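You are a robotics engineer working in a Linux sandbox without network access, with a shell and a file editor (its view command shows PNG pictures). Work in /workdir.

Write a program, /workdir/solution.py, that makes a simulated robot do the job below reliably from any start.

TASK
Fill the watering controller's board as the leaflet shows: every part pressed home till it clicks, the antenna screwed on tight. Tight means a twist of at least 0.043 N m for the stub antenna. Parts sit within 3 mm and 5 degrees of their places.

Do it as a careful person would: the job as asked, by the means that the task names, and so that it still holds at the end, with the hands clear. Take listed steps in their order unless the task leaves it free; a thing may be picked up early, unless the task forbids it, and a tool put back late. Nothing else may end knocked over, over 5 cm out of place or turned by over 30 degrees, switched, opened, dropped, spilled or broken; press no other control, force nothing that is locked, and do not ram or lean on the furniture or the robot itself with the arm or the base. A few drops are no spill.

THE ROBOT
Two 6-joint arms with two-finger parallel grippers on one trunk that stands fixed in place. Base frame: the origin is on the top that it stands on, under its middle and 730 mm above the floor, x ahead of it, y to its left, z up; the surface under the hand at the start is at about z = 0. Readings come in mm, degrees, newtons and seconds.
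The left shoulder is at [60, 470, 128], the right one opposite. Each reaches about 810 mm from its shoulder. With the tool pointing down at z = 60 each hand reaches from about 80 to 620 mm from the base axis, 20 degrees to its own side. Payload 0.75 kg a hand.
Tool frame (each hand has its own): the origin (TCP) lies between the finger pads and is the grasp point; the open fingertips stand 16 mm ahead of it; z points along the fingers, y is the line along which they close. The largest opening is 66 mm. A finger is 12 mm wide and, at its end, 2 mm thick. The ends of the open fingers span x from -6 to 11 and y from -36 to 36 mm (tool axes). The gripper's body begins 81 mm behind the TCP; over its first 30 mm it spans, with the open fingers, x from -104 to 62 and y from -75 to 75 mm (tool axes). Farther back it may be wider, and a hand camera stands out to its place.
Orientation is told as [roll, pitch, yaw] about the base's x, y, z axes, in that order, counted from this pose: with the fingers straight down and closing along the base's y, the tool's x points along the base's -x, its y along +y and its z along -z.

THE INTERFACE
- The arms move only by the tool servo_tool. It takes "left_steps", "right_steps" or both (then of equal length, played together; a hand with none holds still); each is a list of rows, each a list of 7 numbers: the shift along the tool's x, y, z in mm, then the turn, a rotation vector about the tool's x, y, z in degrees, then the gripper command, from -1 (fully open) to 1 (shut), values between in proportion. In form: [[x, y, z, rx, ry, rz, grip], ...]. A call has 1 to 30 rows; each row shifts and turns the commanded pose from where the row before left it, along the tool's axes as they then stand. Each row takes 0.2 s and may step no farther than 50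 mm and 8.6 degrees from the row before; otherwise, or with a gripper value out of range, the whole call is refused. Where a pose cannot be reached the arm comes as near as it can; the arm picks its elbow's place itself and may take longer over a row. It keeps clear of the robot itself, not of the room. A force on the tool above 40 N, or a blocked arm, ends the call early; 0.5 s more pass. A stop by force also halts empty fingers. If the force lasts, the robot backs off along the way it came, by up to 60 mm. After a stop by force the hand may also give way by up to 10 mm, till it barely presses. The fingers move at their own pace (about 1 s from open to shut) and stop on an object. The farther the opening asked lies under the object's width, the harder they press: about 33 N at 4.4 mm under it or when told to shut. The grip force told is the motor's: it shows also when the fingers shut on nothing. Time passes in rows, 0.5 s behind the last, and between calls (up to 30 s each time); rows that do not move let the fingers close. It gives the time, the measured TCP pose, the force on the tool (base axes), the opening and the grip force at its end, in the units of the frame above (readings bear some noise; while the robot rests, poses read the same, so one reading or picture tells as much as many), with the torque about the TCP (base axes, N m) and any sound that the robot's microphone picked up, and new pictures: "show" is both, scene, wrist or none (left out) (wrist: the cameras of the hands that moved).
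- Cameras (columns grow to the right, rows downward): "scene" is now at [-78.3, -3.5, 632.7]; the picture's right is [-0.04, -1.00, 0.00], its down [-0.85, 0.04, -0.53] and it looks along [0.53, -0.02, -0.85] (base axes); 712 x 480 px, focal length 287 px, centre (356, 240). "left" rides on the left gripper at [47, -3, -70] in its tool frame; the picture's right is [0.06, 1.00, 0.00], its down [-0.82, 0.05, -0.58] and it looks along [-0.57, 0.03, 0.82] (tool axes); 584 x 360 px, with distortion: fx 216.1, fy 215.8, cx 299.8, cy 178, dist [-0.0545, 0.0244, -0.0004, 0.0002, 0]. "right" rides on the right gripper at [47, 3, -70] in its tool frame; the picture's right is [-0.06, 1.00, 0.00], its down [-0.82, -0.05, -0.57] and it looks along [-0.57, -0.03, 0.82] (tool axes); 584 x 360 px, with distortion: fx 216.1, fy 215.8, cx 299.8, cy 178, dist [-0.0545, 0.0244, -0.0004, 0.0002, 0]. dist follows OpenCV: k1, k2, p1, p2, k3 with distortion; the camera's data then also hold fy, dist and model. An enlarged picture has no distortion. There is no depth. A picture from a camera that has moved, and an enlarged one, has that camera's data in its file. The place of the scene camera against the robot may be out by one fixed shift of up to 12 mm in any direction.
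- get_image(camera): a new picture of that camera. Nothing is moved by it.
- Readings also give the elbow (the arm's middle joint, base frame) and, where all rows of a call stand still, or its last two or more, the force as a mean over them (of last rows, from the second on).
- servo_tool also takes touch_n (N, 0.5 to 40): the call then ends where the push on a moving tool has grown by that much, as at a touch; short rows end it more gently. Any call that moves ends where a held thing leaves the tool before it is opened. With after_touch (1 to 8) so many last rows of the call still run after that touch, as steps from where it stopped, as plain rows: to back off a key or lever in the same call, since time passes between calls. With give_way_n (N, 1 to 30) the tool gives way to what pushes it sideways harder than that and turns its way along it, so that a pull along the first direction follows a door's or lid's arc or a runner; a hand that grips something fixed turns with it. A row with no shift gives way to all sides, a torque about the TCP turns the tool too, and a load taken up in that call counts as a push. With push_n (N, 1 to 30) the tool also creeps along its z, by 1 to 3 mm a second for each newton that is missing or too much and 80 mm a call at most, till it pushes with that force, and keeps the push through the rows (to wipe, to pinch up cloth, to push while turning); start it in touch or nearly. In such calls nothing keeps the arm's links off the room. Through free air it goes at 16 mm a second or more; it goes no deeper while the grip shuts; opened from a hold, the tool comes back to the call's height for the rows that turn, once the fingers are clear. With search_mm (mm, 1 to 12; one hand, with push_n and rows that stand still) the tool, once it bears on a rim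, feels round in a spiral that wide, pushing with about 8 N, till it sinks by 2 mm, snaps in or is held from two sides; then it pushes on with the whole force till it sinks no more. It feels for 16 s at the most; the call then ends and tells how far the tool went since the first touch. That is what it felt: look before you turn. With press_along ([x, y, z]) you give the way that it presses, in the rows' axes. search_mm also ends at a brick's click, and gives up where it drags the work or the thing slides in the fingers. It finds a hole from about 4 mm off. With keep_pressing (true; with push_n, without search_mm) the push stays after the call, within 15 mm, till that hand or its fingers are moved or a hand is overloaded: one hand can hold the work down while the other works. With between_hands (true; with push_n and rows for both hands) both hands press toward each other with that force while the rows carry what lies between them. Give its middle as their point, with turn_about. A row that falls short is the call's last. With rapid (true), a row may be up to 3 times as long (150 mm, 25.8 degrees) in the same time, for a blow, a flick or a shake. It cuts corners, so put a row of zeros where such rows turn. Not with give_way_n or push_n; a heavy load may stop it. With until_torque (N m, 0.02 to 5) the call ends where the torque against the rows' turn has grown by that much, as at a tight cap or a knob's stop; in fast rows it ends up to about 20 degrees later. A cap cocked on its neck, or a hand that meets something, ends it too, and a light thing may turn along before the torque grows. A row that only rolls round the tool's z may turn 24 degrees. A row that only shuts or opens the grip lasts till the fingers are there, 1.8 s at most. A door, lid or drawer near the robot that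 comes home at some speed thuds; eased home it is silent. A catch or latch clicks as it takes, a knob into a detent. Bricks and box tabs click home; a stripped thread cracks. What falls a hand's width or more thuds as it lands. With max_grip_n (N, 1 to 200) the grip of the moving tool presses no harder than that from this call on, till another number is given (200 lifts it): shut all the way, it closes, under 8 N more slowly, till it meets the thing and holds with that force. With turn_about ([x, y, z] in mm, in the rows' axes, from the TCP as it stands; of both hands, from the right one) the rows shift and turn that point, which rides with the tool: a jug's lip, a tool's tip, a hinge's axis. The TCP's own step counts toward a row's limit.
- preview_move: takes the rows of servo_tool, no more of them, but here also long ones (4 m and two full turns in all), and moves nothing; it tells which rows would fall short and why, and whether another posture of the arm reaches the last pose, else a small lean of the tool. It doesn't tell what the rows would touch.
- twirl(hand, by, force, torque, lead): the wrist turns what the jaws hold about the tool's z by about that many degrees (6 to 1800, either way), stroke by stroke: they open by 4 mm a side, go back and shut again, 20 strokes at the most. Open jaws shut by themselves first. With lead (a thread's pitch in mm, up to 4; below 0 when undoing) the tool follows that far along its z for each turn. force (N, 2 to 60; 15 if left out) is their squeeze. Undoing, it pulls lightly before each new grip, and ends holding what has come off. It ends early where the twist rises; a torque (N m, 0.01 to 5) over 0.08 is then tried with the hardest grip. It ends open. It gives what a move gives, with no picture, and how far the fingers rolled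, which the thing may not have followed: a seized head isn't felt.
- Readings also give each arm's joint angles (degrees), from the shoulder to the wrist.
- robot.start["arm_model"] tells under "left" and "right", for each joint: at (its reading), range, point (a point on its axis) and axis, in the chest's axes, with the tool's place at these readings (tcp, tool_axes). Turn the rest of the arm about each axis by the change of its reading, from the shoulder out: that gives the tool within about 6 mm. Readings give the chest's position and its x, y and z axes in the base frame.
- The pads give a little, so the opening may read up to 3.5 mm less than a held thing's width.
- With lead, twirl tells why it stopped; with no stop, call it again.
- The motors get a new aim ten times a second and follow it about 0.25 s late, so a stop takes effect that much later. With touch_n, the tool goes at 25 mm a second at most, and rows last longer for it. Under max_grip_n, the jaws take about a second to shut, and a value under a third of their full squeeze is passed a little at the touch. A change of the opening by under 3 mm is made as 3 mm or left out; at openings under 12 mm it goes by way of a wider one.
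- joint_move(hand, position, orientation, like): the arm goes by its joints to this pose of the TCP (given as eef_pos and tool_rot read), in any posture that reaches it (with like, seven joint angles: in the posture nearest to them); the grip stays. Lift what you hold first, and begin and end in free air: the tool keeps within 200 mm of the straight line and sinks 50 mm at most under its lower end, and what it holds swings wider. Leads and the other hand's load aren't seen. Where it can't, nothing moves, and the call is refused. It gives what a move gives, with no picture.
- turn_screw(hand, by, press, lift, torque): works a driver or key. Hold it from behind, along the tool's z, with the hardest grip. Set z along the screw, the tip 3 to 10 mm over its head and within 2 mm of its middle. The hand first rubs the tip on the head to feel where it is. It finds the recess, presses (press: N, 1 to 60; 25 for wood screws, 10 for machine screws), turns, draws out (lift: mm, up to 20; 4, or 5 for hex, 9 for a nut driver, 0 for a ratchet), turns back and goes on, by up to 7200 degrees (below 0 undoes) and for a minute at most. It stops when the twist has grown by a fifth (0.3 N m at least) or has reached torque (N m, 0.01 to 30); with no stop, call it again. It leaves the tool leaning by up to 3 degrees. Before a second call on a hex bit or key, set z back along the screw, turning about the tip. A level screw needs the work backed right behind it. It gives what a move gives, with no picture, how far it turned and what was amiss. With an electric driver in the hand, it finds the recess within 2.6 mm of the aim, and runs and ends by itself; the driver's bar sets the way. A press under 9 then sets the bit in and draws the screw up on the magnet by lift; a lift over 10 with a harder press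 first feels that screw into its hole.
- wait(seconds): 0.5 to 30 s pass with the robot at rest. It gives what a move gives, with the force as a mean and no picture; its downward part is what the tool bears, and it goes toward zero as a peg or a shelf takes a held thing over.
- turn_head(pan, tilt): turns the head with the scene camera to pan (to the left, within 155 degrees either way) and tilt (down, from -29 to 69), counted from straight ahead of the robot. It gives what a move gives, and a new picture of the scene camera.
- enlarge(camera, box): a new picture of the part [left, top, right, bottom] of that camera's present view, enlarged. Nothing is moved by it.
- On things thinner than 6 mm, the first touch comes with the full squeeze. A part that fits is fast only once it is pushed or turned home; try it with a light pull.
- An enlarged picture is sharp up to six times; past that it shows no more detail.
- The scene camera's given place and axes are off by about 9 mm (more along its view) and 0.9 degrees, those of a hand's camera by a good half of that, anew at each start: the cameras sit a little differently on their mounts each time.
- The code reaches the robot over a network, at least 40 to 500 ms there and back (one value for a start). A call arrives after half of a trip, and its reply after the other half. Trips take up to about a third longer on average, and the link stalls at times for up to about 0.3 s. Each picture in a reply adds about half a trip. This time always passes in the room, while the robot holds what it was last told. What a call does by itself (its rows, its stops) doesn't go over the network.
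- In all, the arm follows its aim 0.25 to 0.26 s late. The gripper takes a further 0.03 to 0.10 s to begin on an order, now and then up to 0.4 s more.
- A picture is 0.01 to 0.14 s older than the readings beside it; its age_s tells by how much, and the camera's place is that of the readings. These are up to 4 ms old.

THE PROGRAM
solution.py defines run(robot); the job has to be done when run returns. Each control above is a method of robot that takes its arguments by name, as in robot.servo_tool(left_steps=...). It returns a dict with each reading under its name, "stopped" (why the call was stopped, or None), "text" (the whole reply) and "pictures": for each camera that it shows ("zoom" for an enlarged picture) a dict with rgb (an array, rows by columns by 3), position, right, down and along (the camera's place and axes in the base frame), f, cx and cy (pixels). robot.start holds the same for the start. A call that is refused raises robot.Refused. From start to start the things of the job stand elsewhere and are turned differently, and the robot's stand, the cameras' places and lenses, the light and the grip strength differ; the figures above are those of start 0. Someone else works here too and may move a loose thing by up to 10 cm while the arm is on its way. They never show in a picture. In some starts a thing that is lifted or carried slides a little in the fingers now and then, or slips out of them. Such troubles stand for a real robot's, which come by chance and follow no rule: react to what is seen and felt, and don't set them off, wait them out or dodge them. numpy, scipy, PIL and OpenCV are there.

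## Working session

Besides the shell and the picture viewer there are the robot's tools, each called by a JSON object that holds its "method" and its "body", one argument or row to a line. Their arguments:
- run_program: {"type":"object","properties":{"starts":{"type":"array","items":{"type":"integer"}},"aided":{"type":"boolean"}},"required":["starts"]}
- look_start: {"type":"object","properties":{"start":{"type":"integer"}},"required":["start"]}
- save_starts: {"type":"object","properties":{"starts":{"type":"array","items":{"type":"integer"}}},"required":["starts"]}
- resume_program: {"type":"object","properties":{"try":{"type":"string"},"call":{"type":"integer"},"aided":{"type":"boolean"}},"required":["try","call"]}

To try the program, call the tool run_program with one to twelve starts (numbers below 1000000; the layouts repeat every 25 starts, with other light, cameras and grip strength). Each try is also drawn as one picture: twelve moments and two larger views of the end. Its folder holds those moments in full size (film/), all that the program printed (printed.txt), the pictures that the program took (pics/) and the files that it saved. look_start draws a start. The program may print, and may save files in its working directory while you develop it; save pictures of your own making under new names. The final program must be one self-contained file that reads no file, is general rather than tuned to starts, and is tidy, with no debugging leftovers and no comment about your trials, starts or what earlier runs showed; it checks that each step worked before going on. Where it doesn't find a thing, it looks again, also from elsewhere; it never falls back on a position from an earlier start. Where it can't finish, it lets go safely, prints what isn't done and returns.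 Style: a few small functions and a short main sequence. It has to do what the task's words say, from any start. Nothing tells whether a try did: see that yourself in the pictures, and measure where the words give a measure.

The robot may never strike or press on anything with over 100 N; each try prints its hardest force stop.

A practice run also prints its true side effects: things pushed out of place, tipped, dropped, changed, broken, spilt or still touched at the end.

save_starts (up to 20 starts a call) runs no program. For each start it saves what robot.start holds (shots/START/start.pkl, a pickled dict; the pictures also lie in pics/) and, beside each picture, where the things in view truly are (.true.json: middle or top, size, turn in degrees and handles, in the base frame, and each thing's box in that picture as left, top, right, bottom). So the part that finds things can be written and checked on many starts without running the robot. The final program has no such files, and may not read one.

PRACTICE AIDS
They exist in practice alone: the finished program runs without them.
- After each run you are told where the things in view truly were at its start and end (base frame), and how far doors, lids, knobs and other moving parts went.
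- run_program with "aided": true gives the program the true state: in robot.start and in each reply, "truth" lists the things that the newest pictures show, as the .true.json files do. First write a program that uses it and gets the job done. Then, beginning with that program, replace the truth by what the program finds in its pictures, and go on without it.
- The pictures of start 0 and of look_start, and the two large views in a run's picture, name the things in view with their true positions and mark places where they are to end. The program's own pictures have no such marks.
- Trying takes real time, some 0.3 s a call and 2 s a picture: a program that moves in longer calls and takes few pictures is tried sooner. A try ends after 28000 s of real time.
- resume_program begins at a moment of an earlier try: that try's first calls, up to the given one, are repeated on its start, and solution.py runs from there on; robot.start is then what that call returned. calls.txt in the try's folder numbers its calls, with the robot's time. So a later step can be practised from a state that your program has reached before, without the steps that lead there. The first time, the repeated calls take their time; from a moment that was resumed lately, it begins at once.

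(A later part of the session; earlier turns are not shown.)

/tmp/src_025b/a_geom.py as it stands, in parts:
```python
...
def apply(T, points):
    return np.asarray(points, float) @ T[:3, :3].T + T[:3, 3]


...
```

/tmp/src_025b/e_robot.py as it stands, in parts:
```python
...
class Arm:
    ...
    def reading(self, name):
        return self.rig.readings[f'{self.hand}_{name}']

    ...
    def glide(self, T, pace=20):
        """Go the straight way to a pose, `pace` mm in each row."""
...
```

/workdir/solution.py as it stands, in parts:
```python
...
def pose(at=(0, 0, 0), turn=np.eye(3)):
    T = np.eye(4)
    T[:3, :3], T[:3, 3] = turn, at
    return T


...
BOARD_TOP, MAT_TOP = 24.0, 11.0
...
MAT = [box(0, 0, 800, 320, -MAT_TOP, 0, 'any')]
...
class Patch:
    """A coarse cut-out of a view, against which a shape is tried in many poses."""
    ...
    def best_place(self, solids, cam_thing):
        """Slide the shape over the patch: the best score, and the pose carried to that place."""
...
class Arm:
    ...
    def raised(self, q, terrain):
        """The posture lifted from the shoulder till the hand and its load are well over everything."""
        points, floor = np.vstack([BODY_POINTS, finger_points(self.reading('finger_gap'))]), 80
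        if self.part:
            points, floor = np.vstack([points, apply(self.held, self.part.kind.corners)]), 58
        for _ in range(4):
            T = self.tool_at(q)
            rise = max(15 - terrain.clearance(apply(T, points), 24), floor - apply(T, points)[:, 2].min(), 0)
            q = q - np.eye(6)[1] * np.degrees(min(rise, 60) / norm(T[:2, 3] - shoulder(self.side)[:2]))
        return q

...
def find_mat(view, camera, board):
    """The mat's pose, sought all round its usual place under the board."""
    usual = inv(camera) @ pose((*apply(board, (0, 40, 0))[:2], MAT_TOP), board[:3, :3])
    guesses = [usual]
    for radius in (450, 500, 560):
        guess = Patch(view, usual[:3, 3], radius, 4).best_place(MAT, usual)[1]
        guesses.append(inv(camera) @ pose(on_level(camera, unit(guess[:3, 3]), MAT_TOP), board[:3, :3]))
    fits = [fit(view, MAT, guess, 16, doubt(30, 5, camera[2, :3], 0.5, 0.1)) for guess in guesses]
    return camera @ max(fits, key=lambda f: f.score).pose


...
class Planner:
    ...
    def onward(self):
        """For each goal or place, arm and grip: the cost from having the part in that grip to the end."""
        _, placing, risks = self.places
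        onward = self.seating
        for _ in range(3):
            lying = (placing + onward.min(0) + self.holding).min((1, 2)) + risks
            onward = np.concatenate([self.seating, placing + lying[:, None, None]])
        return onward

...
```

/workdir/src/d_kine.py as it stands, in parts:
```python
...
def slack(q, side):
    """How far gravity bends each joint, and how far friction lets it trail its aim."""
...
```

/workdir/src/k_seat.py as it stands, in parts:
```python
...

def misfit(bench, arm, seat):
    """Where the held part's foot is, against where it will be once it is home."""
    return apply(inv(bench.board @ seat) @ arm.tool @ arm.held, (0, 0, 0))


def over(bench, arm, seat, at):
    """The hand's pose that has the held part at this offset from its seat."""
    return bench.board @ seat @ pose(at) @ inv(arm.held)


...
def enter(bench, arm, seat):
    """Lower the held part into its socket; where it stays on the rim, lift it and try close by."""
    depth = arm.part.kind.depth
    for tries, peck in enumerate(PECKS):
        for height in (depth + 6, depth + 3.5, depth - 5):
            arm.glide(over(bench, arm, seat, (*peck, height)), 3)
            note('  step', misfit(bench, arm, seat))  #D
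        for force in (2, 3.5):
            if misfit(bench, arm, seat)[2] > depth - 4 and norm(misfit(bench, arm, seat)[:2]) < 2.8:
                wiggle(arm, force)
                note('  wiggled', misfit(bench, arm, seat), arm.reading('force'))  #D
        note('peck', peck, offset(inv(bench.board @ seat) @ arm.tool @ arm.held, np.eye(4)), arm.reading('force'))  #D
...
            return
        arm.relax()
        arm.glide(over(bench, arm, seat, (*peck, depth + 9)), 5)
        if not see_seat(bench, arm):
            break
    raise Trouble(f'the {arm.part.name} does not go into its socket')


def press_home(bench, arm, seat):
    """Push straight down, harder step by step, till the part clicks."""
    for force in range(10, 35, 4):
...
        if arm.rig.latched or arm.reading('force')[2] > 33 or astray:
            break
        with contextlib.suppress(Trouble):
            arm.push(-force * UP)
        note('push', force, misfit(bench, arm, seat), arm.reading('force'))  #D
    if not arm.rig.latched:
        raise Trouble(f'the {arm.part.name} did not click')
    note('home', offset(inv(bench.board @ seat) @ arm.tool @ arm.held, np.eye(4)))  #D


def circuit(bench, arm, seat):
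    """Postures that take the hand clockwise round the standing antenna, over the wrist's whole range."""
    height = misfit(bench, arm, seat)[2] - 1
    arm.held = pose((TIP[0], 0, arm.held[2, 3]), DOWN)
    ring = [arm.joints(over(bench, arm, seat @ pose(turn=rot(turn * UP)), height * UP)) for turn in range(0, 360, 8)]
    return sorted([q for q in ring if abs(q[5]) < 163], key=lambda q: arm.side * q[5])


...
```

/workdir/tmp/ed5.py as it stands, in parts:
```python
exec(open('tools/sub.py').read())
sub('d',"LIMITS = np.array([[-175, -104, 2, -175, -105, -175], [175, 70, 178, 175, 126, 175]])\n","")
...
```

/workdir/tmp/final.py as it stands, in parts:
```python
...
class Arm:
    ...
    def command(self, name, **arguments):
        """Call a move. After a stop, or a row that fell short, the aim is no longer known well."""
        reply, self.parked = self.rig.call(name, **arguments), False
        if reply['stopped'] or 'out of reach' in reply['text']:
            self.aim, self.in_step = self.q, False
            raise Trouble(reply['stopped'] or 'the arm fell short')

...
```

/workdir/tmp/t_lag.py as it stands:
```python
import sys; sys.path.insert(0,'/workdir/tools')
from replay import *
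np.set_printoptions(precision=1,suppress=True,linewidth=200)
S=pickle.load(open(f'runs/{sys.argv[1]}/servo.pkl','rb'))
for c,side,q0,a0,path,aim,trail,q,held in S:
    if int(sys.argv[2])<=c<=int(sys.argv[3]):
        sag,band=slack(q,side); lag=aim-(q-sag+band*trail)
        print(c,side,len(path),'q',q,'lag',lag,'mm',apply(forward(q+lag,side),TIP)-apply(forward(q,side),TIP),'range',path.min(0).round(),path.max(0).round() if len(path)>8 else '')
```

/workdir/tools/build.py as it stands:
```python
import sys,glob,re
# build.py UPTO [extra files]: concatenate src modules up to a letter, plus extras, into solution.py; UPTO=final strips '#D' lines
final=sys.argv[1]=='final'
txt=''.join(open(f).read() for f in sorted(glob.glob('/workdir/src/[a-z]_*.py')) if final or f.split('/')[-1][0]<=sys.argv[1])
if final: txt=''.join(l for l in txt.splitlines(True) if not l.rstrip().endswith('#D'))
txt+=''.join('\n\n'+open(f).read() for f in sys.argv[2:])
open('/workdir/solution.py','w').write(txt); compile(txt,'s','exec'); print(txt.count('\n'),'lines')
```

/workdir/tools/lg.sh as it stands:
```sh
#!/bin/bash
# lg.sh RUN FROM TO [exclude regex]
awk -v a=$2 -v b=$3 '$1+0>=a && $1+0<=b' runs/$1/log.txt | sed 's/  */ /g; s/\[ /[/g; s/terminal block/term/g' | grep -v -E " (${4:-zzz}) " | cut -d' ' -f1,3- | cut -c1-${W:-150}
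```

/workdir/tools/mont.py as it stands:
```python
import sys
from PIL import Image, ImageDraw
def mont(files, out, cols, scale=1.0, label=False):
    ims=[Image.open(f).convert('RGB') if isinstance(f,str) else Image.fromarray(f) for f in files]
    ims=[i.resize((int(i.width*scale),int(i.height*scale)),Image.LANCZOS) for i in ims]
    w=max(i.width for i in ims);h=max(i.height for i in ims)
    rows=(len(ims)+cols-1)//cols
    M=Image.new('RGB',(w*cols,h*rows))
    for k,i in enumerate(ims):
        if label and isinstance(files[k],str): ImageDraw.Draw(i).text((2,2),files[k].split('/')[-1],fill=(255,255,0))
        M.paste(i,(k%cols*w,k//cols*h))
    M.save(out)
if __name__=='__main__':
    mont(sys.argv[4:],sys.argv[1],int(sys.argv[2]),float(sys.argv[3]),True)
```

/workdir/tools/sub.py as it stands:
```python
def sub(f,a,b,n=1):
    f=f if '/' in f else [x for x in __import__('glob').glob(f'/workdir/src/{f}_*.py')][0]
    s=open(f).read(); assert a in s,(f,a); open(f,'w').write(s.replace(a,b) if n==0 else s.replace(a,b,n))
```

```bash
cd /workdir; export OMP_NUM_THREADS=1; cat > tmp/ed6.py <<'E'
exec(open('tools/sub.py').read())
sub('e','''        """Call a move. After a stop, or a row that fell short, the aim is no longer known well."""''',
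'''        """Call a move. After a stop the arm holds its place, and its aim is no longer known well."""''')
sub('e',"""            self.aim, self.in_step = self.q, False
""","""            self.aim, self.in_step = self.q - slack(self.q, self.side)[0], False
            self.trail, self.surplus = np.zeros(6), np.zeros(6)
""")
sub('k',"""        for force in (2, 3.5):
            if misfit(bench, arm, seat)[2] > depth - 4 and norm(misfit(bench, arm, seat)[:2]) < 2.8:
""","""        for force in (2, 3.5):
            aside, height = clearance_of(bench, arm, seat)
            if height > depth - 4 and aside < 2.8:
""".replace('clearance_of','distances'))
sub('k',"""        if misfit(bench, arm, seat)[2] <= depth - (2.2 if tries else 3) or arm.rig.latched:
""","""        aside, height = distances(bench, arm, seat)
        if height <= depth - (2.2 if tries else 3) and aside < 3.5 or arm.rig.latched:
""")
sub('k',"""        astray = norm(misfit(bench, arm, seat)[:2]) > 3.5 or misfit(bench, arm, seat)[2] < -4.5
        if arm.rig.latched or arm.reading('force')[2] > 33 or astray:
""","""        aside, height = distances(bench, arm, seat)
        if arm.rig.latched or arm.reading('force')[2] > 33 or aside > 3.5 or height < -4.5:
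""")
sub('k',"""        for height in (depth + 6, depth + 3.5, depth - 5):
            arm.glide(over(bench, arm, seat, (*peck, height)), 3)
""","""        for above in (6, 3.5, -5):
            arm.glide(over(bench, arm, seat, (*peck, depth + above)), 3)
""")
sub('k','''def misfit(bench, arm, seat):
    """Where the held part's foot is, against where it will be once it is home."""
    return apply(inv(bench.board @ seat) @ arm.tool @ arm.held, (0, 0, 0))
''','''def distances(bench, arm, seat):
    """How far the held part's foot is beside and above where it will be once it is home."""
    x, y, z = (inv(bench.board @ seat) @ arm.tool @ arm.held)[:3, 3]
    return np.hypot(x, y), z
''')
sub('k',"height = misfit(bench, arm, seat)[2] - 1","height = distances(bench, arm, seat)[1] - 1")
open('exp/debug.py','a').write("def misfit(bench,arm,seat): return (inv(bench.board @ seat) @ arm.tool @ arm.held)[:3, 3]\n")
E
python tmp/ed6.py; grep -n "misfit" src/*.py | grep -v "#D"; W=150 tools/lg.sh 026_start105 332 375 "board|gone|found" | cut -c1-170 | head -30; for s in 85 105; do grep "=====" runs/026_start$s/log.txt | awk '{printf "%s:%s ", $1, substr($4,1,4)}'; echo; done
```

```text
332 push 14 [0. -0.2 1.3] [-6. 8.2 16.7]
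333 reply servo_tool heard: snap
333 push 18 [0.1 -0.2 0.2] [-2.9 3.1 20.8]
333 home [0.1 -0.2 0.2 -0. 0.2 -0.1]
336 ===== relay [-24. 26.] [471.8 113.5 23.3]
336 plan left 284 15.50 lean 19.34 20.00 to [350.9 -53.5 24. ] 0.00 cost 1.68
339 sight relay 0.94 1775.18 moved [-0.3 0.7 -0.1] 1.09 tilt 0.39 drop 0.00 #64
339 plan left 284 15.50 lean 20.18 20.00 to [350.9 -53.5 24. ] 0.00 cost -0.30
344 at part [1.9 -1.3 3.7]
344 TROUBLE something is in the way to the relay
348 ===== relay [-24. 26.] [405.9 103. 23.3]
348 plan left 35 19.00 lean 9.25 10.00 to [350.9 -53.5 24. ] 0.00 cost 1.21
350 sight relay 0.91 1712.27 moved [-1. 0.5 -0.4] 0.57 tilt 0.66 drop -0.25 #65
350 plan left 35 19.00 lean 9.63 10.00 to [350.9 -53.5 24. ] 0.00 cost -0.78
354 at part [-0.2 -0.1 0.4]
355 gripped 17.80 19.00 [-1. 0.4 -0.6]
357 held 0.92 [-1.2 -0. -0.4 0. -0. -0.2] gap 17.80 #66
359 held 0.91 [0.3 0. -0.5 -0.2 0. -0.1] gap 17.80 #67
359 seat 0.85 513.37 [-0.1 -0. 0. 0. 0.3 0. ] #68
361 held 0.88 [-0. -0. 0. 0. 0. 0.] gap 17.80 #69
361 seat 0.84 492.37 [-0.2 -0.2 -0.1 0. 0.1 -0.1] #70
362 step [0.1 -0.7 12.4]
363 step [0.1 -1. 9.2]
364 step [-0.2 0.2 7.8]
365 wiggled [-0.7 -0.3 2. ] [-3.9 4.1 1.2]
365 peck [0. 0.] [-0.7 -0.3 2. -0.1 0.6 0. ] [-3.9 4.1 1.2]
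366 push 10 [-0.6 -0.2 1.7] [-7.5 8.9 9. ]
367 push 14 [-0.8 -0.1 1.6] [-6.4 7.3 13.6]
368 push 18 [-0.7 -0.2 1.4] [5.5 -8.5 21.2]
369 reply servo_tool heard: snap
52:term 68:term 106:term 123:term 144:term 164:term 187:term 207:term 229:fuse 245:fuse 268:rela 294:rela 317:rela 340:rela 362:wire 386:wire 407:powe 428:soil 445:soil 466:cloc 491:main 511:alar 534:disp 563:knob 588:knob 607:knob 625:knob 648:ante 
53:term 71:term 91:term 107:term 128:term 148:term 169:term 187:term 209:fuse 226:fuse 249:fuse 265:fuse 288:rela 314:rela 336:rela 348:rela 372:rela 395:wire 416:powe 437:soil 457:soil 479:cloc 500:main 521:alar 541:disp 561:knob 583:knob 604:ante 
```

```bash
cd /workdir; export OMP_NUM_THREADS=1; python tmp/t_lag.py 026_start105 338 347 | cut -c1-130; grep -h "at part" runs/02[56]_*/log.txt | sed 's/.*\[//;s/\]//' | python -c "
import sys,numpy as np
a=np.loadtxt(sys.stdin); n=np.linalg.norm(a,axis=1); print(len(a),np.percentile(n,[50,90,97,99,100]).round(1)); print(a[n>2])"; python tools/mont.py tmp/m.png 2 0.8 runs/026_start105/v064.jpg runs/026_start105/film.png
```

```text
338 -1 32 q [28.3 37.2 64.7 26.4 77.  88.7] lag [-0.2  0.4 -0.4 -0.1  0.5 -0.2] mm [ 0.6  1.4 -1.9] range [  28.   35.   51.    6.
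341 -1 2 q [28.8 38.9 66.4 27.4 74.2 87.2] lag [-0.2  0.3 -0.1  0.1  0.1 -0.5] mm [ 0.6  1.4 -2. ] range [28. 38. 66. 27. 74. 87.]
342 -1 3 q [29.1 39.7 67.5 27.7 72.3 86.7] lag [-0.1  0.3 -0.1  0.1  0.  -0.4] mm [ 0.3  0.5 -2.3] range [29. 39. 67. 28. 72. 87.]
343 -1 1 q [29.1 40.  67.5 27.8 72.3 86.6] lag [-0.1  0.1 -0.1  0.  -0.  -0.3] mm [ 0.9  0.4 -0.2] range [29. 40. 67. 28. 72. 87.]
344 -1 1 q [29.1 39.5 67.5 27.9 71.8 86.4] lag [-0.   0.4 -0.1 -0.1  0.4  0.1] mm [-1.3  1.4 -3.9] range [29. 40. 67. 28. 72. 87.]
557 [0.9 1.4 1.6 2.6 4.4]
[[ 1.9 -0.7  2.7]
 [ 2.4  0.   1.3]
 [ 1.5 -1.2  1.9]
 [ 1.9 -1.3  3.7]
 [ 1.  -2.1 -1.4]
 [-0.4 -0.8  2.1]
 [ 1.2  0.7  2. ]
 [-0.2 -0.9  2.4]
 [ 0.1  1.5  2.1]]
```

View /workdir/runs/026_start105/film.png

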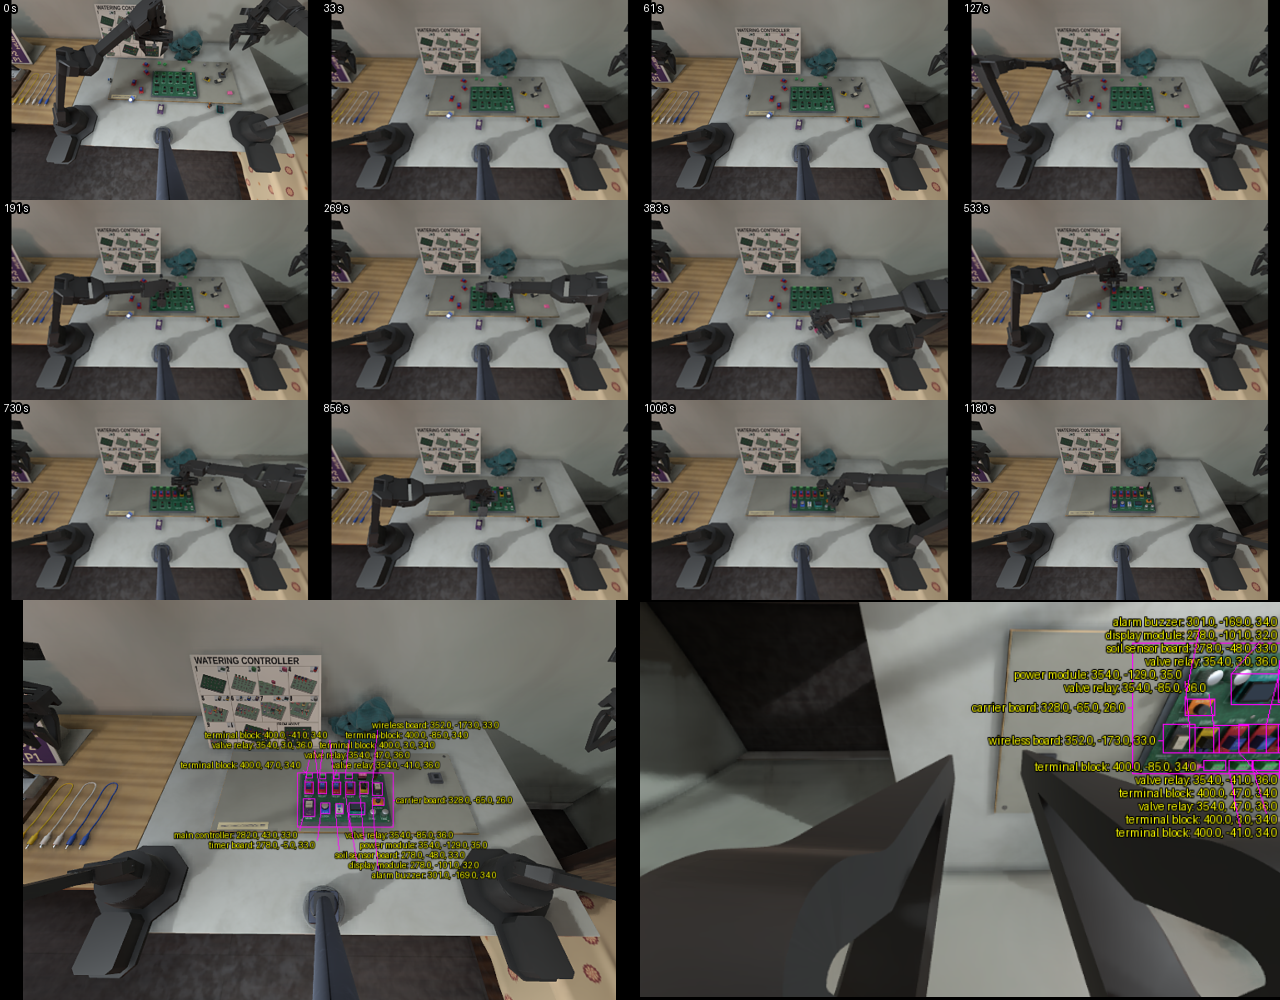

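```bash
cd /workdir; export OMP_NUM_THREADS=1; cat > tmp/ed7.py <<'E'
exec(open('tools/sub.py').read())
sub('j',"""    for _ in range(3):
        arm.glide(T, 5)""","""    for _ in range(4):
        arm.glide(T, 5)""")
sub('g','''    """The mat's pose, sought all round its usual place under the board."""
    usual = inv(camera) @ pose((*apply(board, (0, 40, 0))[:2], MAT_TOP), board[:3, :3])
    guesses = [usual]
    for radius in (450, 500, 560):
        guess = Patch(view, usual[:3, 3], radius, 4).best_place(MAT, usual)[1]''',
'''    """The mat's pose, sought ever more widely round the board that lies on it."""
    under = inv(camera) @ pose((*apply(board, (0, 40, 0))[:2], MAT_TOP), board[:3, :3])
    guesses = [under]
    for radius in (450, 500, 560):
        guess = Patch(view, under[:3, 3], radius, 4).best_place(MAT, under)[1]''')
E
python tmp/ed7.py; python tools/build.py final; awk 'length>120{print FILENAME":"FNR": "length}' solution.py; grep -n -i "note(\|tilt_of\|misfit\|open(\|pickle\|trial\|layout\|print(" solution.py; grep -n -i "start" solution.py; cat > tmp/undef.py <<'E'
import ast,builtins,symtable
src=open('/workdir/solution.py').read(); g={}; exec(compile(src,'s','exec'),g)
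def walk(t):
    for s in t.get_symbols():
        if s.is_global() and s.is_referenced() and s.get_name() not in g and not hasattr(builtins,s.get_name()): print('undefined',s.get_name(),t.get_name())
    for c in t.get_children(): walk(c)
walk(symtable.symtable(src,'s','exec')); print('checked')
E
python tmp/undef.py; cp solution.py tmp/final_027.py
```

```text
1948 lines
1944:        print(f'Stopped, as {trouble}. Not fitted: {", ".join(name for name, _ in jobs)}.')
724:        self.robot, self.readings, self.sounds = robot, dict(robot.start), []
725:        self.lenses = dict(robot.start['pictures'])
871:        start = self.tool
872:        count = int(max(apart(start, T) / (pace, 6))) + 1
873:        path = self.joints(np.array([nudged(start, offset(T, start) * k / count) for k in range(1, count + 1)]))
undefined x top
undefined z top
undefined y top
undefined s top
undefined turn top
checked
```

{"method": "run_program", "body": {
  "starts": [93,95,97,99,100,107,109,110,137,123,119,121]
}}

```text
start 93: the program ran to its end; ended at 956 s after 558 calls; force stops 0; side effects: none; picture: runs/027_start93/film.png
truly, at the start (base frame, mm): carrier board middle [279.0, -15.0, 26.0], turned -90.0 degrees; valve relay middle [303.0, 177.0, 23.0], turned -95.0 degrees; terminal block middle [350.0, -233.0, 17.0], turned -158.0 degrees; valve relay middle [214.0, 351.0, 23.0], turned 124.0 degrees; terminal block middle [443.0, -221.0, 17.0], turned 39.0 degrees; valve relay middle [303.0, 382.0, 19.0], turned 157.0 degrees; terminal block middle [462.0, 4.0, 17.0], turned -71.0 degrees; valve relay middle [412.0, 208.0, 23.0], turned 40.0 degrees; terminal block middle [443.0, 133.0, 17.0], turned -174.0 degrees; power module middle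 [284.0, -210.0, 23.0], turned -88.0 degrees; wireless board middle [131.0, -268.0, 10.0], turned 153.0 degrees; main controller middle [110.0, 153.0, 9.0], turned -41.0 degrees; timer board middle [237.0, 270.0, 20.0], turned -4.0 degrees; soil sensor board middle [138.0, 260.0, 10.0], turned -95.0 degrees; display module middle [135.0, -97.0, 9.0], turned 38.0 degrees; alarm buzzer middle [131.0, -24.0, 10.0], turned -80.0 degrees
truly, at the end (base frame, mm): carrier board middle [278.0, -15.0, 26.0], turned -90.0 degrees; valve relay middle [304.0, -35.0, 36.0], turned -90.0 degrees; terminal block middle [350.0, -35.0, 34.0], turned 90.0 degrees; valve relay middle [304.0, 53.0, 36.0], turned -90.0 degrees; terminal block middle [350.0, 9.0, 34.0], turned 90.0 degrees; valve relay middle [304.0, 97.0, 36.0], turned -90.0 degrees; terminal block middle [350.0, 53.0, 34.0], turned 90.0 degrees; valve relay middle [304.0, 9.0, 36.0], turned -90.0 degrees; terminal block middle [350.0, 97.0, 34.0], turned 91.0 degrees; power module middle [304.0, -79.0, 35.0], turned -90.0 degrees; wireless board middle [302.0, -123.0, 33.0], turned -90.0 degrees; main controller middle [232.0, 93.0, 33.0], turned -90.0 degrees; timer board middle [228.0, 45.0, 33.0], turned -90.0 degrees; soil sensor board middle [228.0, 2.0, 33.0], turned -90.0 degrees; display module middle [228.0, -51.0, 32.0], turned -90.0 degrees; alarm buzzer middle [251.0, -119.0, 34.0], turned -90.0 degrees

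start 95: the program ran to its end; ended at 977 s after 593 calls; force stops 0; side effects: none; picture: runs/027_start95/film.png
truly, at the start (base frame, mm): carrier board middle [325.0, -61.0, 26.0], turned -90.0 degrees; valve relay middle [474.0, -27.0, 23.0], turned -135.0 degrees; terminal block middle [383.0, 117.0, 17.0], turned -167.0 degrees; valve relay middle [220.0, 324.0, 23.0], turned 21.0 degrees; terminal block middle [485.0, 156.0, 17.0], turned 38.0 degrees; valve relay middle [181.0, 186.0, 13.0], turned -86.0 degrees; terminal block middle [503.0, -245.0, 17.0], turned 27.0 degrees; valve relay middle [501.0, 79.0, 23.0], turned -51.0 degrees; terminal block middle [438.0, 117.0, 17.0], turned -34.0 degrees; power module middle [313.0, -253.0, 23.0], turned -102.0 degrees; wireless board middle [189.0, -233.0, 10.0], turned 3.0 degrees; main controller middle [264.0, 133.0, 20.0], turned -89.0 degrees; timer board middle [268.0, 250.0, 20.0], turned -58.0 degrees; soil sensor board middle [331.0, 334.0, 21.0], turned -115.0 degrees; display module middle [178.0, -375.0, 8.0], turned -69.0 degrees; alarm buzzer middle [191.0, -303.0, 10.0], turned 74.0 degrees
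truly, at the end (base frame, mm): carrier board middle [325.0, -61.0, 26.0], turned -90.0 degrees; valve relay middle [351.0, -81.0, 36.0], turned -90.0 degrees; terminal block middle [397.0, -81.0, 34.0], turned 90.0 degrees; valve relay middle [350.0, 51.0, 36.0], turned -90.0 degrees; terminal block middle [396.0, 51.0, 34.0], turned 90.0 degrees; valve relay middle [350.0, 7.0, 36.0], turned -90.0 degrees; terminal block middle [396.0, -37.0, 34.0], turned 90.0 degrees; valve relay middle [350.0, -37.0, 36.0], turned -90.0 degrees; terminal block middle [396.0, 7.0, 34.0], turned 90.0 degrees; power module middle [351.0, -125.0, 35.0], turned -90.0 degrees; wireless board middle [349.0, -169.0, 33.0], turned -90.0 degrees; main controller middle [278.0, 46.0, 33.0], turned -90.0 degrees; timer board middle [274.0, -2.0, 33.0], turned -90.0 degrees; soil sensor board middle [274.0, -45.0, 33.0], turned -90.0 degrees; display module middle [275.0, -98.0, 32.0], turned -90.0 degrees; alarm buzzer middle [298.0, -166.0, 34.0], turned -90.0 degrees

start 97: the program ran to its end; ended at 1244 s after 603 calls; force stops 0; side effects: none; picture: runs/027_start97/film.png
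truly, at the start (base frame, mm): carrier board middle [328.0, 35.0, 26.0], turned -90.0 degrees; valve relay middle [388.0, 221.0, 23.0], turned 176.0 degrees; terminal block middle [454.0, 164.0, 17.0], turned 33.0 degrees; valve relay middle [254.0, 323.0, 23.0], turned -143.0 degrees; terminal block middle [436.0, 250.0, 17.0], turned 137.0 degrees; valve relay middle [331.0, 361.0, 23.0], turned 16.0 degrees; terminal block middle [506.0, -95.0, 17.0], turned 64.0 degrees; valve relay middle [495.0, 225.0, 23.0], turned 75.0 degrees; terminal block middle [490.0, -134.0, 17.0], turned -46.0 degrees; power module middle [495.0, -182.0, 23.0], turned 114.0 degrees; wireless board middle [330.0, -234.0, 20.0], turned 71.0 degrees; main controller middle [227.0, 227.0, 20.0], turned -5.0 degrees; timer board middle [312.0, 448.0, 16.0], turned -167.0 degrees; soil sensor board middle [186.0, 398.0, 10.0], turned -28.0 degrees; display module middle [166.0, -152.0, 8.0], turned 146.0 degrees; alarm buzzer middle [255.0, -303.0, 21.0], turned 14.0 degrees
truly, at the end (base frame, mm): carrier board middle [328.0, 35.0, 26.0], turned -90.0 degrees; valve relay middle [354.0, 15.0, 36.0], turned -90.0 degrees; terminal block middle [400.0, 15.0, 34.0], turned 90.0 degrees; valve relay middle [354.0, 103.0, 36.0], turned -90.0 degrees; terminal block middle [400.0, 147.0, 34.0], turned 90.0 degrees; valve relay middle [354.0, 147.0, 36.0], turned -90.0 degrees; terminal block middle [400.0, 103.0, 34.0], turned 90.0 degrees; valve relay middle [354.0, 59.0, 36.0], turned -91.0 degrees; terminal block middle [400.0, 59.0, 34.0], turned 90.0 degrees; power module middle [353.0, -29.0, 35.0], turned -90.0 degrees; wireless board middle [351.0, -73.0, 33.0], turned -90.0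 degrees; main controller middle [282.0, 143.0, 33.0], turned -90.0 degrees; timer board middle [278.0, 95.0, 33.0], turned -90.0 degrees; soil sensor board middle [278.0, 52.0, 33.0], turned -90.0 degrees; display module middle [277.0, -1.0, 32.0], turned -90.0 degrees; alarm buzzer middle [300.0, -69.0, 34.0], turned -90.0 degrees

start 99: the program ran to its end; ended at 1021 s after 577 calls; force stops 0; side effects: none; picture: runs/027_start99/film.png
truly, at the start (base frame, mm): carrier board middle [329.0, -65.0, 26.0], turned -90.0 degrees; valve relay middle [361.0, 149.0, 23.0], turned -69.0 degrees; terminal block middle [515.0, 59.0, 17.0], turned 148.0 degrees; valve relay middle [172.0, 249.0, 12.0], turned 140.0 degrees; terminal block middle [492.0, -86.0, 17.0], turned -128.0 degrees; valve relay middle [229.0, 327.0, 18.0], turned -11.0 degrees; terminal block middle [373.0, -289.0, 17.0], turned -1.0 degrees; valve relay middle [474.0, 87.0, 23.0], turned 179.0 degrees; terminal block middle [474.0, 2.0, 17.0], turned 137.0 degrees; power module middle [482.0, -234.0, 23.0], turned 17.0 degrees; wireless board middle [270.0, -406.0, 20.0], turned 25.0 degrees; main controller middle [169.0, 104.0, 9.0], turned -45.0 degrees; timer board middle [300.0, 190.0, 20.0], turned -54.0 degrees; soil sensor board middle [347.0, 307.0, 21.0], turned 162.0 degrees; display module middle [195.0, -356.0, 9.0], turned -97.0 degrees; alarm buzzer middle [272.0, -314.0, 21.0], turned -68.0 degrees
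truly, at the end (base frame, mm): carrier board middle [328.0, -65.0, 26.0], turned -90.0 degrees; valve relay middle [354.0, -41.0, 36.0], turned -90.0 degrees; terminal block middle [400.0, 47.0, 34.0], turned 91.0 degrees; valve relay middle [354.0, 3.0, 36.0], turned -90.0 degrees; terminal block middle [400.0, -41.0, 34.0], turned 90.0 degrees; valve relay middle [354.0, 47.0, 36.0], turned -90.0 degrees; terminal block middle [400.0, -85.0, 34.0], turned 90.0 degrees; valve relay middle [354.0, -85.0, 36.0], turned -90.0 degrees; terminal block middle [400.0, 3.0, 34.0], turned 90.0 degrees; power module middle [354.0, -129.0, 35.0], turned -90.0 degrees; wireless board middle [352.0, -173.0, 33.0], turned -90.0 degrees; main controller middle [282.0, 43.0, 33.0], turned -90.0 degrees; timer board middle [278.0, -5.0, 33.0], turned -90.0 degrees; soil sensor board middle [278.0, -48.0, 33.0], turned -90.0 degrees; display module middle [278.0, -101.0, 32.0], turned -90.0 degrees; alarm buzzer middle [301.0, -169.0, 34.0], turned -90.0 degrees

start 100: the program ran to its end; ended at 1152 s after 655 calls; force stops 0; side effects: none; picture: runs/027_start100/film.png
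truly, at the start (base frame, mm): carrier board middle [329.0, -65.0, 26.0], turned -90.0 degrees; valve relay middle [353.0, 127.0, 23.0], turned -95.0 degrees; terminal block middle [470.0, 158.0, 17.0], turned 10.0 degrees; valve relay middle [162.0, 316.0, 12.0], turned 6.0 degrees; terminal block middle [458.0, -22.0, 17.0], turned -71.0 degrees; valve relay middle [353.0, 274.0, 23.0], turned -70.0 degrees; terminal block middle [465.0, -76.0, 17.0], turned 29.0 degrees; valve relay middle [509.0, -161.0, 23.0], turned -171.0 degrees; terminal block middle [500.0, -86.0, 17.0], turned 178.0 degrees; power module middle [334.0, -260.0, 23.0], turned -88.0 degrees; wireless board middle [199.0, -341.0, 15.0], turned 49.0 degrees; main controller middle [268.0, 130.0, 20.0], turned -89.0 degrees; timer board middle [188.0, 161.0, 10.0], turned -158.0 degrees; soil sensor board middle [316.0, 196.0, 21.0], turned 29.0 degrees; display module middle [184.0, -115.0, 9.0], turned 28.0 degrees; alarm buzzer middle [280.0, -312.0, 21.0], turned 159.0 degrees
truly, at the end (base frame, mm): carrier board middle [328.0, -65.0, 26.0], turned -90.0 degrees; valve relay middle [354.0, -41.0, 36.0], turned -90.0 degrees; terminal block middle [400.0, 47.0, 34.0], turned 90.0 degrees; valve relay middle [354.0, 47.0, 36.0], turned -90.0 degrees; terminal block middle [400.0, -85.0, 34.0], turned -90.0 degrees; valve relay middle [354.0, 3.0, 36.0], turned -90.0 degrees; terminal block middle [400.0, 3.0, 34.0], turned 90.0 degrees; valve relay middle [354.0, -85.0, 36.0], turned -90.0 degrees; terminal block middle [400.0, -41.0, 34.0], turned 90.0 degrees; power module middle [354.0, -129.0, 35.0], turned -90.0 degrees; wireless board middle [352.0, -173.0, 33.0], turned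 -90.0 degrees; main controller middle [282.0, 43.0, 33.0], turned -90.0 degrees; timer board middle [278.0, -5.0, 33.0], turned -90.0 degrees; soil sensor board middle [278.0, -48.0, 33.0], turned -90.0 degrees; display module middle [278.0, -101.0, 32.0], turned -90.0 degrees; alarm buzzer middle [301.0, -169.0, 34.0], turned -90.0 degrees

start 107: the program ran to its end; ended at 1101 s after 593 calls; force stops 0; side effects: none; picture: runs/027_start107/film.png
truly, at the start (base frame, mm): carrier board middle [279.0, -15.0, 26.0], turned -90.0 degrees; valve relay middle [284.0, 166.0, 23.0], turned -174.0 degrees; terminal block middle [351.0, 161.0, 17.0], turned -121.0 degrees; valve relay middle [306.0, 264.0, 23.0], turned 76.0 degrees; terminal block middle [414.0, -239.0, 17.0], turned 13.0 degrees; valve relay middle [263.0, 374.0, 23.0], turned -67.0 degrees; terminal block middle [414.0, -136.0, 17.0], turned -114.0 degrees; valve relay middle [452.0, 14.0, 23.0], turned 55.0 degrees; terminal block middle [438.0, 166.0, 17.0], turned -153.0 degrees; power module middle [266.0, -225.0, 23.0], turned -124.0 degrees; wireless board middle [128.0, -112.0, 9.0], turned 6.0 degrees; main controller middle [204.0, 178.0, 20.0], turned 73.0 degrees; timer board middle [130.0, 257.0, 9.0], turned -150.0 degrees; soil sensor board middle [133.0, 359.0, 10.0], turned 21.0 degrees; display module middle [113.0, -310.0, 8.0], turned 178.0 degrees; alarm buzzer middle [303.0, -333.0, 21.0], turned -38.0 degrees
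truly, at the end (base frame, mm): carrier board middle [279.0, -15.0, 26.0], turned -90.0 degrees; valve relay middle [305.0, 9.0, 36.0], turned -90.0 degrees; terminal block middle [350.0, 53.0, 34.0], turned 90.0 degrees; valve relay middle [304.0, 53.0, 36.0], turned -90.0 degrees; terminal block middle [351.0, -35.0, 34.0], turned 90.0 degrees; valve relay middle [304.0, 97.0, 36.0], turned -90.0 degrees; terminal block middle [351.0, 9.0, 34.0], turned 90.0 degrees; valve relay middle [305.0, -35.0, 36.0], turned -90.0 degrees; terminal block middle [350.0, 97.0, 34.0], turned 90.0 degrees; power module middle [305.0, -79.0, 35.0], turned -90.0 degrees; wireless board middle [303.0, -123.0, 33.0], turned -90.0 degrees; main controller middle [232.0, 93.0, 33.0], turned -90.0 degrees; timer board middle [229.0, 45.0, 33.0], turned -90.0 degrees; soil sensor board middle [229.0, 2.0, 33.0], turned -90.0 degrees; display module middle [229.0, -51.0, 32.0], turned -90.0 degrees; alarm buzzer middle [252.0, -119.0, 34.0], turned -90.0 degrees

start 109: the program ran to its end; ended at 1271 s after 627 calls; force stops 0; side effects: none; picture: runs/027_start109/film.png
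truly, at the start (base frame, mm): carrier board middle [329.0, -65.0, 26.0], turned -90.0 degrees; valve relay middle [353.0, 127.0, 23.0], turned -95.0 degrees; terminal block middle [370.0, -241.0, 17.0], turned 15.0 degrees; valve relay middle [335.0, 379.0, 12.0], turned 67.0 degrees; terminal block middle [463.0, -16.0, 17.0], turned 126.0 degrees; valve relay middle [291.0, 163.0, 23.0], turned -96.0 degrees; terminal block middle [510.0, -66.0, 17.0], turned 146.0 degrees; valve relay middle [446.0, 150.0, 23.0], turned 103.0 degrees; terminal block middle [503.0, -11.0, 17.0], turned -151.0 degrees; power module middle [491.0, -273.0, 23.0], turned -172.0 degrees; wireless board middle [316.0, -332.0, 20.0], turned -93.0 degrees; main controller middle [171.0, 39.0, 9.0], turned -107.0 degrees; timer board middle [196.0, 338.0, 10.0], turned -28.0 degrees; soil sensor board middle [236.0, 190.0, 21.0], turned -5.0 degrees; display module middle [167.0, -51.0, 8.0], turned -137.0 degrees; alarm buzzer middle [159.0, -291.0, 10.0], turned -30.0 degrees
truly, at the end (base frame, mm): carrier board middle [327.0, -64.0, 26.0], turned -90.0 degrees; valve relay middle [353.0, -84.0, 36.0], turned -90.0 degrees; terminal block middle [399.0, -84.0, 34.0], turned 90.0 degrees; valve relay middle [353.0, 48.0, 36.0], turned -90.0 degrees; terminal block middle [399.0, 4.0, 34.0], turned 90.0 degrees; valve relay middle [353.0, 4.0, 36.0], turned -90.0 degrees; terminal block middle [399.0, -40.0, 34.0], turned 90.0 degrees; valve relay middle [353.0, -40.0, 36.0], turned -90.0 degrees; terminal block middle [399.0, 48.0, 34.0], turned 90.0 degrees; power module middle [354.0, -128.0, 35.0], turned -90.0 degrees; wireless board middle [352.0, -172.0, 33.0], turned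 -90.0 degrees; main controller middle [281.0, 44.0, 33.0], turned -90.0 degrees; timer board middle [277.0, -4.0, 33.0], turned -90.0 degrees; soil sensor board middle [277.0, -47.0, 33.0], turned -91.0 degrees; display module middle [278.0, -100.0, 32.0], turned -90.0 degrees; alarm buzzer middle [301.0, -168.0, 34.0], turned -90.0 degrees

start 110: the program ran to its end; ended at 1416 s after 678 calls; force stops 0; side effects: none; picture: runs/027_start110/film.png
truly, at the start (base frame, mm): carrier board middle [328.0, 35.0, 26.0], turned -90.0 degrees; valve relay middle [343.0, 223.0, 23.0], turned -36.0 degrees; terminal block middle [465.0, 61.0, 17.0], turned 35.0 degrees; valve relay middle [268.0, 375.0, 23.0], turned 3.0 degrees; terminal block middle [453.0, -119.0, 17.0], turned 82.0 degrees; valve relay middle [181.0, 386.0, 12.0], turned 140.0 degrees; terminal block middle [454.0, 183.0, 17.0], turned -140.0 degrees; valve relay middle [473.0, 251.0, 23.0], turned 22.0 degrees; terminal block middle [490.0, -109.0, 17.0], turned -130.0 degrees; power module middle [484.0, -182.0, 23.0], turned -103.0 degrees; wireless board middle [192.0, -111.0, 9.0], turned -3.0 degrees; main controller middle [195.0, 187.0, 10.0], turned 0.0 degrees; timer board middle [356.0, 431.0, 15.0], turned 165.0 degrees; soil sensor board middle [178.0, 335.0, 10.0], turned -103.0 degrees; display module middle [169.0, -25.0, 8.0], turned 4.0 degrees; alarm buzzer middle [375.0, -195.0, 21.0], turned 69.0 degrees
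truly, at the end (base frame, mm): carrier board middle [313.0, -9.0, 26.0], turned -90.0 degrees; valve relay middle [339.0, -29.0, 36.0], turned -90.0 degrees; terminal block middle [385.0, 59.0, 34.0], turned 90.0 degrees; valve relay middle [339.0, 59.0, 36.0], turned -90.0 degrees; terminal block middle [385.0, -29.0, 34.0], turned 90.0 degrees; valve relay middle [339.0, 103.0, 36.0], turned -90.0 degrees; terminal block middle [385.0, 103.0, 34.0], turned 90.0 degrees; valve relay middle [339.0, 15.0, 36.0], turned -90.0 degrees; terminal block middle [385.0, 15.0, 34.0], turned 89.0 degrees; power module middle [339.0, -73.0, 35.0], turned -90.0 degrees; wireless board middle [336.0, -117.0, 33.0], turned -90.0 degrees; main controller middle [267.0, 99.0, 33.0], turned -90.0 degrees; timer board middle [263.0, 51.0, 33.0], turned -90.0 degrees; soil sensor board middle [263.0, 8.0, 33.0], turned -90.0 degrees; display module middle [263.0, -45.0, 32.0], turned -90.0 degrees; alarm buzzer middle [285.0, -113.0, 34.0], turned -90.0 degrees

start 137: the program ran to its end; ended at 1389 s after 650 calls; force stops 0; side effects: none; picture: runs/027_start137/film.png
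truly, at the start (base frame, mm): carrier board middle [318.0, -16.0, 26.0], turned -91.0 degrees; valve relay middle [346.0, 175.0, 23.0], turned -96.0 degrees; terminal block middle [395.0, -209.0, 17.0], turned 119.0 degrees; valve relay middle [321.0, 264.0, 23.0], turned 178.0 degrees; terminal block middle [510.0, -97.0, 17.0], turned 77.0 degrees; valve relay middle [306.0, 330.0, 23.0], turned 14.0 degrees; terminal block middle [476.0, -226.0, 17.0], turned -159.0 degrees; valve relay middle [420.0, 206.0, 23.0], turned -165.0 degrees; terminal block middle [477.0, 195.0, 17.0], turned -122.0 degrees; power module middle [489.0, -162.0, 23.0], turned -172.0 degrees; wireless board middle [155.0, -178.0, 9.0], turned -64.0 degrees; main controller middle [261.0, 179.0, 20.0], turned -90.0 degrees; timer board middle [186.0, 274.0, 10.0], turned -2.0 degrees; soil sensor board middle [241.0, 355.0, 21.0], turned -114.0 degrees; display module middle [240.0, -265.0, 19.0], turned -99.0 degrees; alarm buzzer middle [212.0, -348.0, 21.0], turned 108.0 degrees
truly, at the end (base frame, mm): carrier board middle [319.0, -17.0, 26.0], turned -91.0 degrees; valve relay middle [344.0, -37.0, 36.0], turned -91.0 degrees; terminal block middle [391.0, 7.0, 34.0], turned 89.0 degrees; valve relay middle [345.0, 51.0, 36.0], turned -91.0 degrees; terminal block middle [391.0, 51.0, 34.0], turned 89.0 degrees; valve relay middle [346.0, 95.0, 36.0], turned -90.0 degrees; terminal block middle [390.0, -37.0, 34.0], turned 89.0 degrees; valve relay middle [345.0, 7.0, 36.0], turned -91.0 degrees; terminal block middle [392.0, 95.0, 34.0], turned 89.0 degrees; power module middle [344.0, -81.0, 35.0], turned -91.0 degrees; wireless board middle [341.0, -125.0, 33.0], turned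 -91.0 degrees; main controller middle [274.0, 92.0, 33.0], turned -91.0 degrees; timer board middle [269.0, 44.0, 33.0], turned -91.0 degrees; soil sensor board middle [269.0, 1.0, 33.0], turned -90.0 degrees; display module middle [268.0, -52.0, 32.0], turned -91.0 degrees; alarm buzzer middle [290.0, -120.0, 34.0], turned -91.0 degrees

start 123: the program ran to its end; ended at 1364 s after 666 calls; force stops 0; side effects: none; picture: runs/027_start123/film.png
truly, at the start (base frame, mm): carrier board middle [329.0, -65.0, 26.0], turned -90.0 degrees; valve relay middle [492.0, 88.0, 23.0], turned -148.0 degrees; terminal block middle [509.0, -21.0, 17.0], turned 32.0 degrees; valve relay middle [179.0, 203.0, 12.0], turned -145.0 degrees; terminal block middle [457.0, -285.0, 17.0], turned -138.0 degrees; valve relay middle [317.0, 339.0, 18.0], turned -131.0 degrees; terminal block middle [495.0, 12.0, 17.0], turned -122.0 degrees; valve relay middle [345.0, 128.0, 23.0], turned 136.0 degrees; terminal block middle [461.0, -110.0, 17.0], turned 40.0 degrees; power module middle [405.0, -267.0, 23.0], turned -89.0 degrees; wireless board middle [360.0, -312.0, 20.0], turned 77.0 degrees; main controller middle [191.0, 70.0, 9.0], turned -179.0 degrees; timer board middle [315.0, 236.0, 20.0], turned -62.0 degrees; soil sensor board middle [204.0, 352.0, 10.0], turned 114.0 degrees; display module middle [159.0, -84.0, 8.0], turned -120.0 degrees; alarm buzzer middle [225.0, -373.0, 21.0], turned -88.0 degrees
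truly, at the end (base frame, mm): carrier board middle [328.0, -65.0, 26.0], turned -90.0 degrees; valve relay middle [354.0, -85.0, 36.0], turned -90.0 degrees; terminal block middle [400.0, 3.0, 34.0], turned 90.0 degrees; valve relay middle [354.0, 3.0, 36.0], turned -90.0 degrees; terminal block middle [400.0, -85.0, 34.0], turned 89.0 degrees; valve relay middle [354.0, 47.0, 36.0], turned -90.0 degrees; terminal block middle [400.0, 47.0, 34.0], turned 90.0 degrees; valve relay middle [354.0, -41.0, 36.0], turned -90.0 degrees; terminal block middle [400.0, -41.0, 34.0], turned 90.0 degrees; power module middle [354.0, -129.0, 35.0], turned -90.0 degrees; wireless board middle [352.0, -173.0, 33.0], turned -90.0 degrees; main controller middle [282.0, 43.0, 33.0], turned -90.0 degrees; timer board middle [278.0, -5.0, 33.0], turned -90.0 degrees; soil sensor board middle [278.0, -48.0, 33.0], turned -90.0 degrees; display module middle [278.0, -101.0, 32.0], turned -90.0 degrees; alarm buzzer middle [301.0, -169.0, 34.0], turned -90.0 degrees

start 119: the program ran to its end; ended at 1103 s after 592 calls; force stops 0; side effects: none; picture: runs/027_start119/film.png
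truly, at the start (base frame, mm): carrier board middle [278.0, -15.0, 26.0], turned -90.0 degrees; valve relay middle [263.0, 173.0, 23.0], turned 28.0 degrees; terminal block middle [313.0, 183.0, 17.0], turned -82.0 degrees; valve relay middle [304.0, 235.0, 23.0], turned -85.0 degrees; terminal block middle [413.0, -172.0, 17.0], turned 102.0 degrees; valve relay middle [112.0, 260.0, 12.0], turned 155.0 degrees; terminal block middle [403.0, 120.0, 17.0], turned 129.0 degrees; valve relay middle [379.0, 204.0, 23.0], turned 102.0 degrees; terminal block middle [362.0, -207.0, 17.0], turned -143.0 degrees; power module middle [289.0, -194.0, 23.0], turned -8.0 degrees; wireless board middle [174.0, -229.0, 20.0], turned -63.0 degrees; main controller middle [137.0, 76.0, 10.0], turned 13.0 degrees; timer board middle [231.0, 260.0, 20.0], turned -38.0 degrees; soil sensor board middle [234.0, 331.0, 21.0], turned 116.0 degrees; display module middle [122.0, -163.0, 8.0], turned -31.0 degrees; alarm buzzer middle [127.0, -38.0, 10.0], turned -66.0 degrees
truly, at the end (base frame, mm): carrier board middle [278.0, -15.0, 26.0], turned -90.0 degrees; valve relay middle [304.0, -36.0, 36.0], turned -91.0 degrees; terminal block middle [350.0, 96.0, 34.0], turned 90.0 degrees; valve relay middle [304.0, 52.0, 36.0], turned -91.0 degrees; terminal block middle [350.0, 8.0, 34.0], turned 90.0 degrees; valve relay middle [304.0, 96.0, 36.0], turned -90.0 degrees; terminal block middle [350.0, 52.0, 34.0], turned 90.0 degrees; valve relay middle [304.0, 8.0, 36.0], turned -90.0 degrees; terminal block middle [350.0, -36.0, 34.0], turned 89.0 degrees; power module middle [304.0, -80.0, 35.0], turned -90.0 degrees; wireless board middle [301.0, -124.0, 33.0], turned -90.0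 degrees; main controller middle [232.0, 93.0, 33.0], turned -90.0 degrees; timer board middle [228.0, 45.0, 33.0], turned -90.0 degrees; soil sensor board middle [228.0, 2.0, 33.0], turned -90.0 degrees; display module middle [228.0, -51.0, 32.0], turned -90.0 degrees; alarm buzzer middle [250.0, -119.0, 34.0], turned -90.0 degrees

start 121: the program ran to its end; ended at 1186 s after 607 calls; force stops 0; side effects: none; picture: runs/027_start121/film.png
truly, at the start (base frame, mm): carrier board middle [328.0, -65.0, 26.0], turned -90.0 degrees; valve relay middle [345.0, 119.0, 23.0], turned 0.0 degrees; terminal block middle [403.0, 107.0, 17.0], turned 166.0 degrees; valve relay middle [176.0, 273.0, 12.0], turned 163.0 degrees; terminal block middle [516.0, -25.0, 17.0], turned -26.0 degrees; valve relay middle [349.0, 287.0, 23.0], turned 7.0 degrees; terminal block middle [522.0, -278.0, 17.0], turned -156.0 degrees; valve relay middle [483.0, 104.0, 23.0], turned 121.0 degrees; terminal block middle [469.0, -265.0, 17.0], turned 150.0 degrees; power module middle [334.0, -260.0, 23.0], turned -88.0 degrees; wireless board middle [249.0, -255.0, 20.0], turned 64.0 degrees; main controller middle [232.0, 120.0, 20.0], turned 76.0 degrees; timer board middle [284.0, 208.0, 20.0], turned -171.0 degrees; soil sensor board middle [228.0, 211.0, 21.0], turned 16.0 degrees; display module middle [194.0, -355.0, 10.0], turned -103.0 degrees; alarm buzzer middle [180.0, -124.0, 10.0], turned 62.0 degrees
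truly, at the end (base frame, mm): carrier board middle [328.0, -65.0, 26.0], turned -90.0 degrees; valve relay middle [354.0, -42.0, 36.0], turned -90.0 degrees; terminal block middle [400.0, 46.0, 34.0], turned 90.0 degrees; valve relay middle [354.0, 2.0, 36.0], turned -90.0 degrees; terminal block middle [400.0, 2.0, 34.0], turned 90.0 degrees; valve relay middle [354.0, 46.0, 36.0], turned -90.0 degrees; terminal block middle [400.0, -86.0, 34.0], turned 90.0 degrees; valve relay middle [354.0, -86.0, 36.0], turned -89.0 degrees; terminal block middle [400.0, -42.0, 34.0], turned 90.0 degrees; power module middle [354.0, -130.0, 35.0], turned -90.0 degrees; wireless board middle [351.0, -174.0, 33.0], turned -90.0 degrees; main controller middle [282.0, 43.0, 33.0], turned -90.0 degrees; timer board middle [278.0, -5.0, 33.0], turned -90.0 degrees; soil sensor board middle [278.0, -48.0, 33.0], turned -90.0 degrees; display module middle [278.0, -101.0, 32.0], turned -90.0 degrees; alarm buzzer middle [300.0, -169.0, 34.0], turned -90.0 degrees
```

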